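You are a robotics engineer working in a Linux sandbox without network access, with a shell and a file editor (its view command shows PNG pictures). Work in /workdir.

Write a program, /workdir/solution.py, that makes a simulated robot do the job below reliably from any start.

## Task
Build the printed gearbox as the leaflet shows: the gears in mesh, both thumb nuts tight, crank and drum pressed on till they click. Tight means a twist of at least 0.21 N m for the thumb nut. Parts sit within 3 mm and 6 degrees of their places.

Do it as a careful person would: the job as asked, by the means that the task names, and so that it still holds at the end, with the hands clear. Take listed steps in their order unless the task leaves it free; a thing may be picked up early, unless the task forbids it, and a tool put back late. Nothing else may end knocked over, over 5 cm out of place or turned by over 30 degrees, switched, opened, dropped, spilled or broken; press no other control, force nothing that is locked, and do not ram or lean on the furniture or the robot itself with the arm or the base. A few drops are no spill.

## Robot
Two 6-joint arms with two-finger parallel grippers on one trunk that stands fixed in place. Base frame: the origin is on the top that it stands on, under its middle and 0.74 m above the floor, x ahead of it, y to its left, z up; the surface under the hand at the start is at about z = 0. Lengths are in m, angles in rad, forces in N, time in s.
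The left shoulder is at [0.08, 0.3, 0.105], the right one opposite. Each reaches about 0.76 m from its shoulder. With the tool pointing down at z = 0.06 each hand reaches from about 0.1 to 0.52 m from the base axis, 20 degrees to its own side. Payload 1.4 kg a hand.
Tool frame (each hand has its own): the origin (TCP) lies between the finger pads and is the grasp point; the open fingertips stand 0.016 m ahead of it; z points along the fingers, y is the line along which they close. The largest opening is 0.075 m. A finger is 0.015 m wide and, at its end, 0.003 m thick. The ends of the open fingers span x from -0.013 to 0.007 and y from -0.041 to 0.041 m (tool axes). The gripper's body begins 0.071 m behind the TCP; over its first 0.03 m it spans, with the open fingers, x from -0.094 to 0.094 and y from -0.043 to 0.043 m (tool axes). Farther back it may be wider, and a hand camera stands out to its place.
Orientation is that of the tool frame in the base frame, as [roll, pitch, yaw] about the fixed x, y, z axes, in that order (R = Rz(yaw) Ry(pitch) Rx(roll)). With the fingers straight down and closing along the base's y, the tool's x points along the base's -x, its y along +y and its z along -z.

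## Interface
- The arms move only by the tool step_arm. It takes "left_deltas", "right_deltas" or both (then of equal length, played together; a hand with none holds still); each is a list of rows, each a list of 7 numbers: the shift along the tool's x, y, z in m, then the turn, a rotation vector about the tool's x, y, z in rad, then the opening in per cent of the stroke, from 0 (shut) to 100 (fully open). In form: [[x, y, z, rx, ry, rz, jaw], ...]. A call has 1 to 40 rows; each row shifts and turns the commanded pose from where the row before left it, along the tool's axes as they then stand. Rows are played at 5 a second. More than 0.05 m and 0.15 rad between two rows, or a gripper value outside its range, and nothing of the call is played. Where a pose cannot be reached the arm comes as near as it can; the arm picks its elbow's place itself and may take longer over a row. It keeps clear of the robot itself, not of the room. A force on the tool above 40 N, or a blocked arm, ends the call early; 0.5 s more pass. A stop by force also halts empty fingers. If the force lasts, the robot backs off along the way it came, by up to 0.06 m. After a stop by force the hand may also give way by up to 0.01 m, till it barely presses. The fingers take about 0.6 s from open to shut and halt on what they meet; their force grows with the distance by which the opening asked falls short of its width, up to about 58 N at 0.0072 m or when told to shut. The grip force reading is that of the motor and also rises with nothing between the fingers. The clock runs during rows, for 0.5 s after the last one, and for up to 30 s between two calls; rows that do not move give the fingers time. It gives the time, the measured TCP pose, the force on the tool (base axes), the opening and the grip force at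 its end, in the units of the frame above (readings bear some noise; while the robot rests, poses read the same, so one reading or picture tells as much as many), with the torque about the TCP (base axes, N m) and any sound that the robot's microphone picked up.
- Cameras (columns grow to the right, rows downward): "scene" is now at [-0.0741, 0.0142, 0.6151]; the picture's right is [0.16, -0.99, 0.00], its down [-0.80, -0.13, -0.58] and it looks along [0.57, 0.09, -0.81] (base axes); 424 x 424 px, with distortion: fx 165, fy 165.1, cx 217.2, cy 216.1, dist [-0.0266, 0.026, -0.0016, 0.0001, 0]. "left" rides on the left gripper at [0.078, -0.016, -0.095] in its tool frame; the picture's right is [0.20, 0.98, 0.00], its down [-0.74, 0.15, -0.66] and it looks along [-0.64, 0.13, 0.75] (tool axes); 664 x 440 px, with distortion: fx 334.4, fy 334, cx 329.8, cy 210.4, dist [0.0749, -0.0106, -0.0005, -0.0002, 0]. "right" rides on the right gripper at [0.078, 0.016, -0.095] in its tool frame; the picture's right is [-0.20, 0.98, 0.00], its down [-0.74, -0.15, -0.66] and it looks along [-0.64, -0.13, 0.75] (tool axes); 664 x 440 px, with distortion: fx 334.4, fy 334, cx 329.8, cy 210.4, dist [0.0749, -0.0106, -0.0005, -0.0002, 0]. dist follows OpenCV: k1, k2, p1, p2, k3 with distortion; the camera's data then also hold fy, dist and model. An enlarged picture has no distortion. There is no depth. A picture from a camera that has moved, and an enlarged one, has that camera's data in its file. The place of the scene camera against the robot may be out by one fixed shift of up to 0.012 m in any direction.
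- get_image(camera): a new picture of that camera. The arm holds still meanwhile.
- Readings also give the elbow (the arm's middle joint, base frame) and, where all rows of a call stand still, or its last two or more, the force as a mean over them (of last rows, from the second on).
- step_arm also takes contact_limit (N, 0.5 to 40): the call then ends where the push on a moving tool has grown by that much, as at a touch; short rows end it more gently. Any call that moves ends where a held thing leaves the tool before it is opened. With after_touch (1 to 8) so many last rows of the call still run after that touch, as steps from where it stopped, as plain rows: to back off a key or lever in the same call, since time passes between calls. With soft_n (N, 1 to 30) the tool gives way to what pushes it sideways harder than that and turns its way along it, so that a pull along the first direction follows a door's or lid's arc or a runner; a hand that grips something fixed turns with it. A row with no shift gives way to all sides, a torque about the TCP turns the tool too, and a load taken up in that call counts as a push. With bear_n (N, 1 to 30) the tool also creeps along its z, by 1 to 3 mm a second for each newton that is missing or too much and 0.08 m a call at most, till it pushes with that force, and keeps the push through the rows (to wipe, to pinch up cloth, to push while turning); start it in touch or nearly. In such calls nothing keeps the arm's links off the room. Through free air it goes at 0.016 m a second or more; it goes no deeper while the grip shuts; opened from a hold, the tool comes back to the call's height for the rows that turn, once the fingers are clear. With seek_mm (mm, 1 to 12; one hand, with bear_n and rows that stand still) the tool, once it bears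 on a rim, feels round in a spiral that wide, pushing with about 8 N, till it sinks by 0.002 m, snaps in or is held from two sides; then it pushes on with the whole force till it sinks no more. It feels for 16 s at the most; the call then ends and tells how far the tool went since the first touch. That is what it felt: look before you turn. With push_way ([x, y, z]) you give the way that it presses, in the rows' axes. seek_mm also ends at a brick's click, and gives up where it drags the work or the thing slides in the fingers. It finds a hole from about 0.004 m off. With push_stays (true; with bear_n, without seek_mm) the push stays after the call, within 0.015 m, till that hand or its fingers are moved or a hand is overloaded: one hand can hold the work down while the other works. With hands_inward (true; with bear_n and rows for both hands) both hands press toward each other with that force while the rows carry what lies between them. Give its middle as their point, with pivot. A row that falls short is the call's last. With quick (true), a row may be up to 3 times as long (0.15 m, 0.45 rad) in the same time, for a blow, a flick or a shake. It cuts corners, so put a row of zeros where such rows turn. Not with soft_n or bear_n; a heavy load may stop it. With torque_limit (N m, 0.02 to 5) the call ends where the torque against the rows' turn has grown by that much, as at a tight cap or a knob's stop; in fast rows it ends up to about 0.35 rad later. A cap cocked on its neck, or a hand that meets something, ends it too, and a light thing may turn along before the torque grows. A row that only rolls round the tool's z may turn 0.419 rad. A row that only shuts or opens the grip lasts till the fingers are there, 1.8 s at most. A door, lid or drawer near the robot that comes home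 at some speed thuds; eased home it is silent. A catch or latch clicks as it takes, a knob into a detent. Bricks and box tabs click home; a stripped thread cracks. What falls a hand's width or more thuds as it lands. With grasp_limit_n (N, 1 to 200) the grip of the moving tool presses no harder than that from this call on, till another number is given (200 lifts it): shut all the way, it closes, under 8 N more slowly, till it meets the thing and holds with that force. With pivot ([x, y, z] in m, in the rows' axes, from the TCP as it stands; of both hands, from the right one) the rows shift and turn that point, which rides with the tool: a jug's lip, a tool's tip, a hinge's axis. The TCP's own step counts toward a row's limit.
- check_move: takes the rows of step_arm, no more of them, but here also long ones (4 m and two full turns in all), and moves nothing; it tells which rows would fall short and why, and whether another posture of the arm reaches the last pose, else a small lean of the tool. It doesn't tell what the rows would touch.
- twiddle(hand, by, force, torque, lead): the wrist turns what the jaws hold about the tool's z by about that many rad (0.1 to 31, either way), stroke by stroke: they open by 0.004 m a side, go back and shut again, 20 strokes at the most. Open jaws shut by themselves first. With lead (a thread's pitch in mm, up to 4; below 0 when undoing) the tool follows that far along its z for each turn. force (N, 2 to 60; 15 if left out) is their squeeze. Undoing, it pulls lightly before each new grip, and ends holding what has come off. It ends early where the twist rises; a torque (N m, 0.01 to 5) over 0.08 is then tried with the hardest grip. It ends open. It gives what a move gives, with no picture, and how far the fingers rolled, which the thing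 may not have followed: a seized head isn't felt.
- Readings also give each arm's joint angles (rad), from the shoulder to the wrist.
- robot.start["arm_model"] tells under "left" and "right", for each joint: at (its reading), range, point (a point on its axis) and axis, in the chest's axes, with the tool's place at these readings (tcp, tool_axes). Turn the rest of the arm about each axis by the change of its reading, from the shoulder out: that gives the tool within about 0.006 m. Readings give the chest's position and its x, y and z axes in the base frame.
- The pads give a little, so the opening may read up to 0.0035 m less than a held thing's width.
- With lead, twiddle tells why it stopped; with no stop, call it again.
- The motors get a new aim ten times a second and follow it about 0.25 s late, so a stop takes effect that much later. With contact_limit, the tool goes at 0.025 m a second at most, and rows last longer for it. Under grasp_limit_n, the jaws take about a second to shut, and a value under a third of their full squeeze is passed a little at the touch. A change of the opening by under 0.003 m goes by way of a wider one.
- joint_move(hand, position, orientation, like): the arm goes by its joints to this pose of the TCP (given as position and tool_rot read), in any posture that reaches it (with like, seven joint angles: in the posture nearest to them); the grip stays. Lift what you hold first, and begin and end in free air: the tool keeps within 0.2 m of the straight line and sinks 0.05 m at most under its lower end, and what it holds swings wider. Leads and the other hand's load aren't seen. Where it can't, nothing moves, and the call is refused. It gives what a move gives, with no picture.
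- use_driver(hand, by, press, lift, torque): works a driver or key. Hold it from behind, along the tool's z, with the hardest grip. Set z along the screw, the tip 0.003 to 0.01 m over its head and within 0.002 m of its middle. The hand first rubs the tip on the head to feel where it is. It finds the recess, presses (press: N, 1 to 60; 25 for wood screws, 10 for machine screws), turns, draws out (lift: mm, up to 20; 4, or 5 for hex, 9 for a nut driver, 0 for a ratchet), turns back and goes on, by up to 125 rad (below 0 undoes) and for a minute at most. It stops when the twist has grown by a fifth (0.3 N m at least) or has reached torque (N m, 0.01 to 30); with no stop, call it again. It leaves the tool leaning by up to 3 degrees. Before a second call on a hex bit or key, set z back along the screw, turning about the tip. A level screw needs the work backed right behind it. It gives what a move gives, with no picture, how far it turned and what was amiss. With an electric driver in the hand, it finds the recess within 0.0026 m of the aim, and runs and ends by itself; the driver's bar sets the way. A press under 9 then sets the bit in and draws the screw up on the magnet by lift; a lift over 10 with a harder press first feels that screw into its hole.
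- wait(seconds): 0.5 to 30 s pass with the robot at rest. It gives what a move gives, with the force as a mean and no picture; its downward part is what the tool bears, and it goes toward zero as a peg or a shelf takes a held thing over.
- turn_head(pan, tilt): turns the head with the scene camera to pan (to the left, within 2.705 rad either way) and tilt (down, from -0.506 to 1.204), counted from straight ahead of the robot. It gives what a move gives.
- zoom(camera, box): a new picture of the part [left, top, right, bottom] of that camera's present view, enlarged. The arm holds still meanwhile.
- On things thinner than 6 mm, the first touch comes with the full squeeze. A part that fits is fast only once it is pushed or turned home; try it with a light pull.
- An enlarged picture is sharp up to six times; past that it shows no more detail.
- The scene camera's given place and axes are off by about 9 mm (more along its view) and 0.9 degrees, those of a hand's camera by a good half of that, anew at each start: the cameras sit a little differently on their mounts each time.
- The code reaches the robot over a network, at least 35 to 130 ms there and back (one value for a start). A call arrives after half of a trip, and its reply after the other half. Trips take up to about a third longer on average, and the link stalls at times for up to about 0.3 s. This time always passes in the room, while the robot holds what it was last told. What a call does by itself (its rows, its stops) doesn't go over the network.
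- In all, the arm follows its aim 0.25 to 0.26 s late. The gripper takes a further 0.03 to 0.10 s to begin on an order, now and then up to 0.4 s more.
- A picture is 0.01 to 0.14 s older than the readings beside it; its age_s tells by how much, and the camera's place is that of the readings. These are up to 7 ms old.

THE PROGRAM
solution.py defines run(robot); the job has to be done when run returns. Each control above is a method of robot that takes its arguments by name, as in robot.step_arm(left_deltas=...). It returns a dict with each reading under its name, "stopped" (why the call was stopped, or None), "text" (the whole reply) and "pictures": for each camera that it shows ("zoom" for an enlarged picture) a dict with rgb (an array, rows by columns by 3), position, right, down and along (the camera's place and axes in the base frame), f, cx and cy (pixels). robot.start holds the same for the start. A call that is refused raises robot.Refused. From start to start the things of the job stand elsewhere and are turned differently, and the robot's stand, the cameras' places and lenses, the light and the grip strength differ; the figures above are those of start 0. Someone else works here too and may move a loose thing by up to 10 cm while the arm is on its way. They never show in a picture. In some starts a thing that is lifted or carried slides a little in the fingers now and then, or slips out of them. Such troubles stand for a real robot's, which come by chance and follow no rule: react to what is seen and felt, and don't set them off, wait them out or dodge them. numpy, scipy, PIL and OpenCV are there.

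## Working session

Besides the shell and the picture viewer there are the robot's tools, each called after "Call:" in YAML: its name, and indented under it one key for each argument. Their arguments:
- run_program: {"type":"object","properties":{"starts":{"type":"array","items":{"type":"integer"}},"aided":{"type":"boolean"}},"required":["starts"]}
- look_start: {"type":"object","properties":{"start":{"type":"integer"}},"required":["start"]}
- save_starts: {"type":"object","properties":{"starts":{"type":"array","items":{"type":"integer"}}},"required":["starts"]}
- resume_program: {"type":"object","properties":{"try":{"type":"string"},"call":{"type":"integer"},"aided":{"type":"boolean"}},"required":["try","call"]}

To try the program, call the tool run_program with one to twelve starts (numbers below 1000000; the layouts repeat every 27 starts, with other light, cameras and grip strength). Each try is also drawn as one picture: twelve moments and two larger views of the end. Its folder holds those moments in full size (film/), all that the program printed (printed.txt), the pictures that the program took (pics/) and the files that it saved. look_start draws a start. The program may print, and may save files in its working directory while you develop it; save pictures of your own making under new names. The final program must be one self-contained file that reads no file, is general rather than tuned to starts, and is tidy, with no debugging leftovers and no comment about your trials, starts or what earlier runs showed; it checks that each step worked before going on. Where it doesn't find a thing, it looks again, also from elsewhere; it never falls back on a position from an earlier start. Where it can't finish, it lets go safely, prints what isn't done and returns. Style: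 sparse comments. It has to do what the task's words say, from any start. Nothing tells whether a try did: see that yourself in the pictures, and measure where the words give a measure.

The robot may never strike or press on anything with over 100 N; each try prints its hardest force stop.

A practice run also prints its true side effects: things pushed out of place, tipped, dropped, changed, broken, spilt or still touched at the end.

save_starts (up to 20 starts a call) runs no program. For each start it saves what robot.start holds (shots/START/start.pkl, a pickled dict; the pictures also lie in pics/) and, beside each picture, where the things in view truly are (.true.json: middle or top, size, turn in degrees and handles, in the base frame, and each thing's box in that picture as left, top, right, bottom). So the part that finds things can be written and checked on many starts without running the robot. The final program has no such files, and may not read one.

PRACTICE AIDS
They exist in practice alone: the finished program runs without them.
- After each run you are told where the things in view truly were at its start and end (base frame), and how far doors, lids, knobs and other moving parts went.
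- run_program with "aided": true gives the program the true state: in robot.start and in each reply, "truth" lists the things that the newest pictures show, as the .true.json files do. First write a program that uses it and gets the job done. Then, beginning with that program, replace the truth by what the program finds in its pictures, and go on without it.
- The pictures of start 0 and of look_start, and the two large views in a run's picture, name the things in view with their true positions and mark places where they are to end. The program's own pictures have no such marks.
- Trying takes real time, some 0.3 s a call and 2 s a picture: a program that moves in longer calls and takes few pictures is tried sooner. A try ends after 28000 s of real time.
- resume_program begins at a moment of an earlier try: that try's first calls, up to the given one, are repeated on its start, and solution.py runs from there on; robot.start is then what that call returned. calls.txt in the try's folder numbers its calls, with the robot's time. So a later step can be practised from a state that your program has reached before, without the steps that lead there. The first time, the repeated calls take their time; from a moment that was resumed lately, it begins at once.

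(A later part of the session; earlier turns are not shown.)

```bash
cd /workdir; python3 build.py; cat build.py; cat src/i_job.py src/j_build.py
```

```text
2276 lines
"""build.py [final | dev/file.py ...] -> solution.py"""
import sys, glob, re
src = ''.join(open(f).read() for f in sorted(glob.glob('/workdir/src/[a-y]_*.py')))
if sys.argv[1:] == ['final']:
    src = ''.join(l for l in src.splitlines(True) if not l.rstrip().endswith('#DEV'))
    sys.path.insert(0, '/workdir/dev'); from fold import fold; src = fold(src)
else:
    src += '\n\n' + open('/workdir/dev/z_dev.py').read() + ''.join('\n\n' + open(f).read() for f in sys.argv[1:])
open('/workdir/solution.py', 'w').write(src)
compile(src, 'solution.py', 'exec')
print(src.count('\n'), 'lines')


WHEELS, PINION_PHASE = ('double gear', 'output gear'), {'input pinion': 0., 'double gear': 9 * DEG}
SNAPPING = ('crank', 'winding drum')
RELAY = 5.
# How a part may be let go over the table: its lean and its height.
RELEASES = [*product((0, 6, 13, 20, 28, 38, 48, 58, 72), [0]), (58, 12), (72, 12), (72, 24), *product((90, 97, 103, 120, 140, 160), [0])]
# after: what it costs to bring the part to its seat in each of the grasps.
Plan = namedtuple('Plan', 'cost arm part hold tilt way after')


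def lift_of(step):
    """How far above its seat a part first meets what it goes on."""
    return (68 if step.kind in ('cover', *SNAPPING) else TOPS[step.spot]) - step.height


class Picker(Surveyor):
    """Takes parts from the table."""

    def driver(self):
        return [Part('input pinion', np.eye(4)), *[part for part in self.built if part.kind in PINION_PHASE]][-1]

    def step_of(self, kind):
        return next(step for step in STEPS[len(self.built):] if step.kind == kind)

    def seat_poses(self, step):
        spins = {'cover': np.array([0, np.pi]), 'crank': np.zeros(1)}.get(step.kind, YAWS)
        if step.kind in WHEELS:
            # A gap of the wheel has to face a tooth of the pinion that drives it.
            spins = (9 + 18 * np.arange(20)) * DEG - (yaw_of(self.driver().T) + PINION_PHASE[self.driver().kind]) / 2
        return self.base @ flat(*SPOTS.get(step.spot, (0, 0)), step.height, spins)

    def pick_costs(self, arm, part, hold, tilt):
        """Ways down to a part, each as the grasp and two poses above it, and their costs."""
        G, righting = rescue_grasps(part, hold, tilt) if part.needs_rescue else (part.T @ grasps(part.kind, tilt), 0)
        top = np.ptp(apply(part.T, SHAPES[part.kind].vertices)[:, 2]) - (1.5 if part.needs_rescue else hold.height)
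        ways = np.stack([G @ flat(0, 0, -back) for back in (0, top / 2 + 4, top + 22)], 1)
        costs = self.costs(arm, ways, self.obstacles(arm, part), part.opening(hold))
        if part.needs_rescue:
            balls, body = hand_balls(hold.width + 3, arm.mount), [block(flat(x, 0), 0, 0, r, z, 0) for x, r, z in COLUMNS[part.kind]]
            costs[clearance(body, apply(inv(part.T) @ ways[:, :2], balls[:, :3]), balls[:, 3]).min(1) < -1] = np.inf
            lean = np.maximum(np.maximum(righting / DEG - 50, (-62 if part.kind in WHEELS else -38) - righting / DEG), 0)
            costs += np.abs(righting) * 2 + lean / 10 + 8 * np.searchsorted(FALLS[part.kind][:2], lean) + part.holds(tilt).index(hold)
        return ways, costs

    def place_costs(self, arm, grasp, step):
        seats, lift = self.seat_poses(step), lift_of(step) + 11
        ways = np.stack([shifted(seats @ grasp, UP * up) for up in (3.5, lift / 2, lift)], 1)
        cost = self.costs(arm, ways, self.obstacles(arm), HOLDS[step.kind].width + 8)
        cost += 2 * (1 - self.view_of_base(arm, ways[:, 2])) ** 2
        tilt = lean_of(-grasp)
        return seats, ways, cost + np.exp((tilt / DEG - 26) / 4) + 2 * RELAY * (tilt > STEEP and step.kind in STEEP_HOLDS)

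    def onward(self, arm, step, tilt):
        """What it costs to bring a part to its seat in each grasp, at worst by way of the table."""
        tried = grasps(step.kind, tilt)[:None if step.kind == 'crank' and abs(tilt) < STEEP else 1]
        return np.minimum([self.place_costs(arm, grasp, step)[2].min() for grasp in tried], RELAY) + 5 * tilt ** 2

    def plan(self, parts, step, onward):
        """The easiest pick of one of the parts; onward keeps what has been worked out."""
        best = Plan(np.inf, *[None] * 6)
        for tilt, arm, part in product(TILTS, self.arms, parts):
            if not part.needs_rescue and 5 * tilt ** 2 < best.cost and (arm, tilt) not in onward:
                onward[arm, tilt] = self.onward(arm, step, tilt)
            after = RELAY if part.needs_rescue else onward.get((arm, tilt), np.inf)
            for hold in part.holds(tilt) * int(np.min(after) < best.cost):
                ways, costs = self.pick_costs(arm, part, hold, tilt)
                costs += after
                if costs.min() < best.cost:
                    best = Plan(costs.min(), arm, part, hold, tilt, ways[costs.argmin()], after)
        return best

    def clearing(self, parts, step, cost):
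        """The pick of another loose part, if taking it away makes one of these much easier to get."""
        apart = lambda other: min(clearance(blocks_of(other.kind, other.T), part.middle[None] * (1, 1, 0), 0) for part in parts)
        loose, near = self.loose, sorted((other for other in self.loose if other not in parts and apart(other) < 70), key=apart)
        self.loose = [other for other in loose if other not in near]
        gain = cost - self.plan(parts, step, {}).cost if near else 0
        self.loose = loose
        plans = (self.plan([other], self.step_of(other.kind), {}) for other in near if gain > 10)
        return next((plan for plan in plans if plan.cost < 16), None)

    def fetch(self, step):
        """Picks up a fallen part of this kind, else the one that is easiest to bring to its seat, or first what
        lies in its way. Gives the arm that holds it."""
        for astray in (True, False):
            parts = [part for part in self.loose if part.kind == step.kind and part.astray == astray]
            plan = self.plan(parts, step, {})
            if parts and plan.cost > 20:
                plan = self.clearing(parts, step, min(plan.cost, 99)) or plan
            if plan.arm:
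                log('STEP', *step[:2], plan.arm.name, 'cost', float(plan.cost), 'tilt', plan.tilt / DEG, plan.hold[:3], pz(plan.part.T), 'ASTRAY' * bool(astray), ('CLEARING ' + plan.part.kind) * (plan.part not in parts))  #DEV
                with self.trying(plan.arm, plan.way[0]):
                    self.pick(*plan)
                return plan.arm
        for part in [part for part in self.loose if part.kind == step.kind]:
            self.mislay(part, self.loose)
        self.stale = True
        raise Trouble(f'no {step.kind} is in reach')

    def pick(self, cost, arm, part, hold, tilt, way, after):
        kind, blocks, hover = part.kind, self.obstacles(arm, part), arm.chain.solve(way[-1])
        arm.opening = opening = part.opening(hold)
        above = self.rise(arm, hover, blocks)[-1]
        if self.leeway(arm, hover, blocks, opening) < 25 and self.in_view(arm, arm.chain.forward(above), part.middle[None]):
            self.travel(arm, above, way[::-2])
            if self.sight_part(arm, part) > 25:
                raise NoWay(f'the {kind} has been moved')
        self.travel(arm, way[-1], way[:1])
        for look in range(5):
            moved = self.sight_part(arm, part)
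            if moved > 25:
                raise NoWay(f'the {kind} has been moved')
            ways, costs = self.pick_costs(arm, part, hold, tilt)
            costs += after + 4 * np.linalg.norm(ways[:, 0, :3, :3] - arm.T[:3, :3], axis=(1, 2)) ** 2
            grasp, near, hover = ways[costs.argmin()]
            if costs.min() > 1.4 * cost + 8:
                raise NoWay(f'the {kind} cannot be taken this way')
            if look and moved < 2.5:
                break
            arm.line(hover @ flat(0, 0, 10), speed=15)
        arm.line(near, grasp, speed=10)
        arm.settle(grasp, PAD)
        log('  grasp miss', apply(inv(grasp), apply(arm.T, PAD)) - PAD)  #DEV
        arm.grip(0)
        log('  gap', float(arm.gap), 'of', hold.width)  #DEV
        if not hold.width - 5 < arm.gap < hold.width + 3:
            arm.grip(opening)
            arm.line(hover, speed=15)
            raise Trouble(f'the fingers missed the {kind}')
        self.loose.remove(part)
        H = inv(arm.T) @ part.T
        H = shifted(H, (0, -apply(H, (hold.x, 0, hold.height))[1], 0))
        arm.held = Part(kind, right_way_up(kind, H, -UP) if kind in REVERSIBLE else H, astray=part.astray)
        arm.line(shifted(arm.T, UP * 4), shifted(arm.T, UP * 30) if part.astray else hover, speed=15)

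    def sight_held(self, arm):
        """Finds how the part lies in the fingers; tells whether it was seen."""
        part = arm.held
        view = arm.look(middle_of(part.kind, arm.T @ part.T), SHAPES[part.kind].radius + 12)
        T = arm.T @ part.T
        if part.kind == 'cover':
            fit = fit_plate(view, SHAPES['cover'], T, (2, 3, 1, 3, 1.5, 2))
        else:
            slides = np.array([(0, 0, 0), (0, 0, 4), (0, 0, -4), (0, 0, 8), (0, 0, -8), (4, 0, 0), (-4, 0, 0)]) @ arm.T[:3, :3].T
            fit = locate(view, part.kind, T, (2, 2, 8, 2, 2, 2), 3, slides)
        snap('held', view, fit)  #DEV
        log('  held', part.kind, 'share', fit.share, 'n', int(fit.count), 'support', fit.support, 'moved', twist(inv(T) @ fit.T) / np.repeat([DEG, 1], 3), 'lean', lean_of(fit.T) / DEG, truth(part.kind, middle_of(part.kind, fit.T)))  #DEV
        if fit.share > .4:
            part.T = inv(arm.T) @ fit.T
        return fit.share > .4

    def rests(self, arm, step):
        """Ways to leave the held part on the table, the best first: cost, how it will lie, and the tool's poses there and above."""
        kind, grasp, blocks = arm.held.kind, inv(arm.held.T), self.obstacles(arm)
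        cells, width = self.room.cells(35), min(SHAPES[kind].radius, 42)
        places = flat(0, 0, 0, YAWS[::2]) + pose(cells[:, None]) - np.eye(4)
        spine = apply(places, box(np.linspace(-1, 1, 5) * (SHAPES[kind].radius - width), [0], [4]))
        room, aside = (clearance(things, spine, width) for things in (blocks, BODY + self.room.walls))
        ease = np.min([((np.linalg.norm(cells[:, :2] - other.chain.foot, axis=1) - 290) / 90) ** 2 + self.onward(other, step, 0).min() for other in self.arms], 0)
        ease += (np.maximum(150 - cells[:, 0], 0) / 30) ** 2
        bare = self.room.space(spine).min(-1) - width
        cramp = 4 * np.exp(-np.abs(room) / 20) + 20 * np.exp(-np.abs(aside) / 25) + 6 * np.exp(-np.abs(bare) / 12)
        ease = np.where((room > 10) & (bare > 10), ease[:, None] + cramp, np.inf)
        best = np.argsort(ease.min(1))[:60]
        places, ease = places[best], ease[best]
        options, askew = [], lean_of(-grasp) / DEG
        pivot = unit(grasp[:3, 1] * (1, 1, 0)) * np.copysign(1, np.cross(UP, grasp[:3, 2]) @ grasp[:3, 1])
        for lean, height in RELEASES:
            fall = np.searchsorted(FALLS[kind][:2], lean)
            risk = lean / 6 + 12 * fall + height / 5
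            if (not lean or askew > max(lean, 37)) and not (height and fall) and (len(options) < 8 or risk < options[7][0]):
                released, lying = (resting(kind, rot(pivot * angle * DEG)) for angle in (lean, FALLS[kind][1 + fall] * bool(fall)))
                ways = np.stack([shifted(places @ released @ grasp, UP * lift) for lift in (height, 35)], 2)
                costs = self.costs(arm, ways.reshape(-1, 2, 4, 4), blocks, arm.gap + 10).reshape(ways.shape[:2]) + ease + risk
                options += [(cost.min(), Part(kind, place[cost.argmin()] @ lying, astray=bool(fall)), way[cost.argmin()])
                            for cost, place, way in zip(costs, places, ways) if cost.min() < np.inf]
                options.sort(key=lambda option: option[0])
        return options[:12]

    def set_down(self, arm):
        """Puts the held part, as nearly upright as may be, on a free patch of the table from where it can be brought to its seat."""
        kind, onward = arm.held.kind, {}
        step = self.step_of(kind)
        options = self.rests(arm, step)
        if not options:
            raise Trouble(f'there is no room for the {kind}')
        _, part, way = min(options, key=lambda option: option[0] + min(self.plan([option[1]], step, onward).cost, 40))
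        planned = way[0] @ arm.held.T
        log('SET DOWN', kind, pz(planned), 'cost', float(_), 'tool tilt', lean_of(-way[0]) / DEG, 'will lie', pz(part.T))  #DEV
        with self.trying(arm, way[0]):
            self.travel(arm, way[1], way[:1])
            self.sight_held(arm)
            T = way[0] @ arm.held.T
            T = pose(T[:3, 3], rot(np.clip(np.cross(T[:3, 2], planned[:3, 2]), -.15, .15)) @ T[:3, :3])
            goal = shifted(T, UP * (underside(kind, planned) - underside(kind, T))) @ inv(arm.held.T)
            arm.line(shifted(goal, UP * 8), speed=10)
            arm.line(shifted(goal, UP * -3), speed=6, free=False)
        self.loose.append(part)
        self.facing[kind] = part.T[:3, 2]
        if lean_of(planned) > 25 * DEG:
            self.mislay(part, self.loose)
        arm.grip(arm.gap + 20)
        arm.line(shifted(arm.T, UP * 3) @ flat(0, 0, -35), speed=15, free=False)

    def holder(self):
        return next((arm for arm in self.arms if arm.held), None)


# Where a hole may lie from where it was seen.
MISSES = box(np.arange(-4, 4.1, .5), np.arange(-4, 4.1, .5), [0])


def within_play(offsets):
    return np.exp(-(np.linalg.norm(offsets[..., :2], axis=-1) / 1.25) ** 4)


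class Job(Picker):
    """Puts the parts on the base."""

    def lacks_click(self, kind):
        return kind in SNAPPING[sum(arm.clicks for arm in self.arms):]

    def place(self, arm, step):
        kind, lift = step.kind, lift_of(step)
        seats, ways, costs = self.place_costs(arm, inv(arm.held.T), step)
        if costs.min() > RELAY + 1 or arm.held.needs_rescue or arm.held.kind != kind:
            return self.set_down(arm)
        seat, way = inv(self.base) @ seats[costs.argmin()], ways[costs.argmin()]
        lookout, planned = way[2], arm.held.T
        if kind == 'cover':
            sides = np.array([[shifted(way[2], self.base[:3, 1] * side)] for side in (-60, 60)])
            lookout = sides[self.costs(arm, sides, self.obstacles(arm), None).argmin(), 0]
        with self.trying(arm, way[0]):
            self.travel(arm, lookout, way[:1])
            if not self.sight_held(arm):
                self.set_down(arm)
                raise Trouble(f'the {kind} was not well held')
            if np.abs(twist(inv(planned) @ arm.held.T) / (.1, .1, 1, 4, 4, 4)).max() > 1:
                return
            base = self.sight_base(arm, arm.look())
            if kind in WHEELS:
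                self.sight_seated(arm, self.driver(), base, [0])
                seat = inv(self.base) @ min(self.seat_poses(step), key=lambda T: abs(yaw_of(inv(self.base @ seat) @ T)))
            DEV['seat'] = seat  #DEV
            held, part, goal = arm.held, Part(kind, seat, step.spot), base @ seat @ inv(arm.held.T)
            try:
                goal = self.insert(arm, goal, lift)
            except Dropped:
                if self.lacks_click(kind):
                    raise
            arm.grip(HOLDS[kind].width + 8)
            self.built.append(part)
            arm.line(shifted(goal, UP * (lift + 10)), speed=15, free=False)
            arm.regain()
            height = self.check(arm, part, [0, 7, lift])
            if height > 3.8 and kind not in SNAPPING:
                arm.line(shifted(goal, UP * height), speed=10)
                arm.grip(0)
                if abs(arm.gap - HOLDS[kind].width + 1) < 4:
                    arm.held = held
                    self.built.pop()
                else:
                    arm.grip(HOLDS[kind].width + 8)
                    self.mislay(part, self.built)
                arm.line(shifted(goal, UP * (lift + 10)), speed=10, free=False)
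                raise Trouble(f'the {kind} does not sit right')

    def insert(self, arm, goal, lift):
        """Brings the held part down on its pin. Where it catches, it is lifted and tried a little aside. Gives the tool's pose."""
        kind, tip = arm.held.kind, arm.held.T[:3, 3]
        if kind == 'thumb nut':
            # It sinks too little to go by sight, so the top of the post is felt first.
            aside = shifted(goal, 4.5 * unit(goal[:3, 1] * (1, 1, 0)))
            arm.line(shifted(aside, UP * (lift + 4)), speed=10)
            goal = shifted(goal, UP * np.clip(self.press(arm, aside, -2) - lift, -3, 3))
            arm.line(shifted(aside, UP * (lift + 6)), speed=10, free=False)
        odds = (1 + (MISSES ** 2).sum(1) / 3) ** -2.5
        turns = {'cover': .5, **dict.fromkeys(WHEELS, 4.5)}.get(kind, 0) * DEG * np.array([0, 0, 0, 1, -1, 2, 0, -2, 0, 1, -1, 0, 0])
        for turn in turns:
            aim = shifted(spun(goal, apply(goal, tip), turn), MISSES[(within_play(MISSES[:, None] - MISSES) @ odds).argmax()])
            arm.line(shifted(aim, UP * (lift + 6)), speed=10)
            arm.line(shifted(aim, UP * (lift + 2.5)), speed=10)
            arm.settle(shifted(aim, UP * (lift + 2.5)), tip, .7, 3)
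            tried = apply(arm.T, tip) - apply(goal, tip)
            log('  over', tried, 'aim', apply(aim, tip) - apply(goal, tip), float(turn / DEG))  #DEV
            if DEV.get('aided') and odds.max() == 1: arm.look(); log('  true', truth(kind, middle_of(kind, arm.T @ arm.held.T)), truth('base', middle_of('base', goal @ arm.held.T @ inv(DEV['seat']))))  #DEV
            height = self.lower(arm, aim, lift)
            if height is None and not self.lacks_click(kind):
                return aim
            arm.line(shifted(aim, UP * (lift + 8)), speed=10, free=False)
            if height is None:
                if kind in TUBES:
                    arm.held = Part(kind, turned_over(kind, arm.held.T), astray=True)
                raise Trouble(f'the {kind} does not click')
            odds *= 1 - .9 * within_play(MISSES - tried) * (height > lift - 5)
        raise Trouble(f'the {kind} does not go on')

    @staticmethod
    def press(arm, goal, level, by=()):
        """Sends the tool down to a level above goal; tells at which height it stands, allowing for the arm's flex."""
        arm.line(*by, shifted(goal, UP * level), speed=6, free=False)
        lag = (apply(arm.T, PAD) - apply(goal, PAD))[2] - level
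        log('  lower' if not len(by) else '  twisted', float(level), 'height', float(level + lag + .35 * max(lag, 0)), apply(arm.T, PAD) - apply(goal, PAD), 'F', arm.force)  #DEV
        return level + lag + .35 * max(lag, 0)

    def lower(self, arm, goal, lift):
        """Lets the held part down from just over its pin; gives the height at which it stuck, if it did."""
        kind, seat = arm.held.kind, apply(goal, arm.held.T[:3, 3])
        for k, level in enumerate([*np.arange(lift - 6.5, 3, -12), -2.5]):
            limit = max(level + 3.2, 2.5 if kind == 'thumb nut' else 3.3)
            height = self.press(arm, goal, level)
            if height > limit and k and kind not in ('cover', *SNAPPING):
                swings = spun(shifted(goal, UP * level), seat, np.array([-8, 8] if kind in WHEELS else [-15, 15]) * DEG)
                height = self.press(arm, goal, level, swings[arm.margin(arm.chain.solve(swings)) > .02])
            if height > limit and not (k and kind in SNAPPING):
                return height
        for depth in (5, 8):
            if self.lacks_click(kind):
                height = self.press(arm, goal, -depth)
        if kind in SNAPPING and not self.lacks_click(kind):
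            print(f'The {kind} has clicked.')
        elif height > limit:
            return height

    def sight_seated(self, arm, part, base, heights):
        """How far above its seat a part on the base is seen, if at all. Its turn is noted."""
        T = base @ part.T
        view = arm.look(middle_of(part.kind, T), SHAPES[part.kind].radius + 22)
        if arm.held:
            view.hide(SHAPES[arm.held.kind].hulls, arm.T @ arm.held.T, 6)
        for other in self.built[self.built.index(part) + 1:]:
            view.hide([v for v, *_ in shade(other.kind)], base @ other.T, 3)
        fit = locate(view, part.kind, T, (.6, .6, 10, 1, 1, 3), 3, np.outer(heights, UP))
        snap('seated', view, fit)  #DEV
        log('  seated', part.kind, 'share', fit.share, 'n', int(fit.count), 'off', twist(inv(T) @ fit.T) / np.repeat([DEG, 1], 3), 'yawsd', float(fit.cover[2, 2] ** .5 / DEG), truth(part.kind, middle_of(part.kind, T)))  #DEV
        if fit.share > .5 and fit.cover[2, 2] < DEG ** 2:
            part.T = part.T @ flat(0, 0, 0, yaw_of(inv(T) @ fit.T))
        if fit.share > .35:
            return (inv(T) @ fit.T)[2, 3]

    def check(self, arm, part, heights):
        """How far above its seat the newest part is. If it is not to be seen, also from elsewhere, it counts as fallen."""
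        for roll in (None, .9, -.9):
            with suppress(Trouble):
                base = self.sight_base(arm, arm.look()) if roll is None else self.overlook(arm, 115, part.T[0, 3], roll)
                height = self.sight_seated(arm, part, base, heights)
                if height is not None and (roll is None or height < 3.8):
                    return height
        self.mislay(part, self.built)
        raise Trouble(f'the {part.kind} is not on its seat')

    def strokes(self, arm, nut, tilt):
        """The longest run of grasps, clockwise round a nut, that this arm can pass through, and its cost."""
        seat = self.base @ flat(*SPOTS[nut.spot], 53.5)
        G = spun(seat @ grasps(nut.kind, tilt)[0], seat[:3, 3], np.arange(120) * 6 * DEG)
        costs = np.tile(self.costs(arm, np.stack([G[:60], shifted(G[:60], UP * 28)], 1), self.obstacles(arm, nut), 38), 2)
        run = max(np.split(np.arange(120), np.nonzero(costs > costs.min() + 2)[0]), key=len)[1:41]
        return (costs[run].mean() + 5 * tilt ** 2 + (12 / len(run)) ** 2 if len(run) > 8 else np.inf), arm, G[run]

    def tighten(self, nut):
        """Screws a nut down stroke by stroke till it is tight."""
        cost, arm, arc = min((self.strokes(arm, nut, tilt) for tilt in TILTS[:8] for arm in self.arms), key=lambda plan: plan[0])
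        if cost == np.inf:
            raise Trouble('the thumb nut is out of reach')
        log('TIGHTEN', nut.spot, arm.name, 'cost', float(cost), 'arc', 6 * len(arc), 'tilt', lean_of(-arc[0]) / DEG)  #DEV
        middle = len(arc) // 2
        with self.trying(arm, arc[middle]):
            arm.opening = 40
            self.travel(arm, shifted(arc[middle], UP * 28), arc[middle:middle + 1])
            arc = self.sight_base(arm, arm.look()) @ inv(self.base) @ arc
            arm.line(shifted(arc[middle], UP * 2.5), speed=10)
            first, last = (self.barred(arm, arm.chain.solve(half)) for half in (arc[middle::-1], arc[middle:]))
            if len(arc) - first - last < 9:
                raise NoWay('the thumb nut cannot be turned from here')
            try:
                tight = self.screw(arm, arc[first:len(arc) - last], middle - first)
            finally:
                arm.grip(38)
                arm.line(shifted(arm.T, UP * 28), speed=15, free=False)
                arm.regain()
            nut.T = flat(*SPOTS[nut.spot], 54)
            if self.check(arm, nut, [0, 3.5, 7]) > 4.2 or not tight:
                raise Trouble('the thumb nut does not screw down')

    def screw(self, arm, arc, at):
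        """Makes strokes along the arc; tells whether the nut got tight."""
        idle, turned, limit = [], 0, .24
        while turned < 9 * 360:
            arm.grip(38)
            arm.line(*shifted(arc[at::-1], UP * 2.5), spin=.145)
            arm.grip(0)
            if not 23 < arm.gap < 31:
                log('  nut missed', float(arm.gap), apply(arm.T, PAD) - apply(arc[0], PAD))  #DEV
                break
            try:
                arm.line(*shifted(arc[1:-3], UP * np.linspace(2, 0, len(arc) - 4)[:, None]), spin=.13, free=False, torque_limit=limit)
                idle.append(arm.torque[2])
                at = len(arc) - 4
            except Stopped as stop:
                at = np.linalg.norm((arc - arm.T)[:, :3, :3], axis=(1, 2)).argmin()
                if 'torque' not in str(stop):
                    raise
                at, tight = self.snug(arm, arc, at, max(.45, np.median(idle or 0) + .35))
                log('  snug', int(turned + 6 * at), DEV.pop('snug', ''))  #DEV
                if tight:
                    print(f'The thumb nut is tight at {arm.torque[2]:.2f} N m.')
                    return True
                limit = min(limit + .05, .4)
            turned += 6 * at
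            log('  stroke', int(turned), 'Tz %.2f' % arm.torque[2], 'F', arm.force, 'miss', apply(arm.T, PAD) - apply(arc[at], PAD), 'gap', float(arm.gap))  #DEV
        return False

    @staticmethod
    def snug(arm, arc, at, torque):
        """Turns on by small steps till the twist is there; tells where it ended and whether it is."""
        for at in range(at + 1, min(at + 5, len(arc))):
            for T in between(arc[at - 1], arc[at], 3)[1:]:
                arm.line(T, speed=6, free=False)
                DEV.setdefault('snug', []).append(float(arm.torque[2]))  #DEV
                if arm.torque[2] > torque:
                    return at, True
        return at, False

    def mount(self, step):
        """Brings a step as far as it goes in one try; tells whether it is done."""
        index = STEPS.index(step)
        if self.stale:
            self.survey()
        for part in [part for part in self.loose if part.kind == step.kind and part.astray and not self.lacks_click(part.kind)]:
            seat = min(self.seat_poses(step), key=lambda T: np.linalg.norm(T - part.T))
            if len(self.built) == index and np.abs((seat - part.T)[:3, 2:] / (.1, 3.5)).max() < 1:
                self.loose.remove(part)
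                self.built.append(Part(step.kind, inv(self.base) @ seat, step.spot))
        if len(self.built) == index:
            try:
                self.place(self.holder() or self.fetch(step), step)
            except Dropped as drop:
                self.stale, self.accident = True, drop.place
                raise
        if len(self.built) > index and step.kind == 'thumb nut':
            self.tighten(self.built[-1])
        return len(self.built) > index

    def retire(self):
        """Puts down what is still held and takes the hands clear."""
        arm = self.holder()
        if arm:
            self.set_down(arm)
        for arm in self.arms * bool(self.room):
            self.travel(arm, SALUTE)


def run(robot):
    robot = Spy(robot)  #DEV
    job, to_do = Job(robot), list(STEPS)
    DEV['job'], DEV['aided'] = job, bool(DEV['truth'])  #DEV
    try:
        job.persist(job.begin)
        while to_do:
            keep_job(job)  #DEV
            job.persist(job.mount, to_do[0])
            del to_do[0]
        print('The gearbox is built.')
    except Trouble as trouble:
        print(f'Given up: {trouble}. Not done:', ', '.join(f'{step.kind} on {step.spot}' for step in to_do))
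    try:
        job.persist(job.retire)
    except Trouble as trouble:
        print(f'The hands are not clear: {trouble}.')
    log('DONE' if not to_do else 'FAILED', 'real', time.time() - DEV['start'])  #DEV
    DEV['truth'] = []; job.head.look(apply(job.base, (0, 0, 40)), 170); log('truth', DEV['truth'])  #DEV
```

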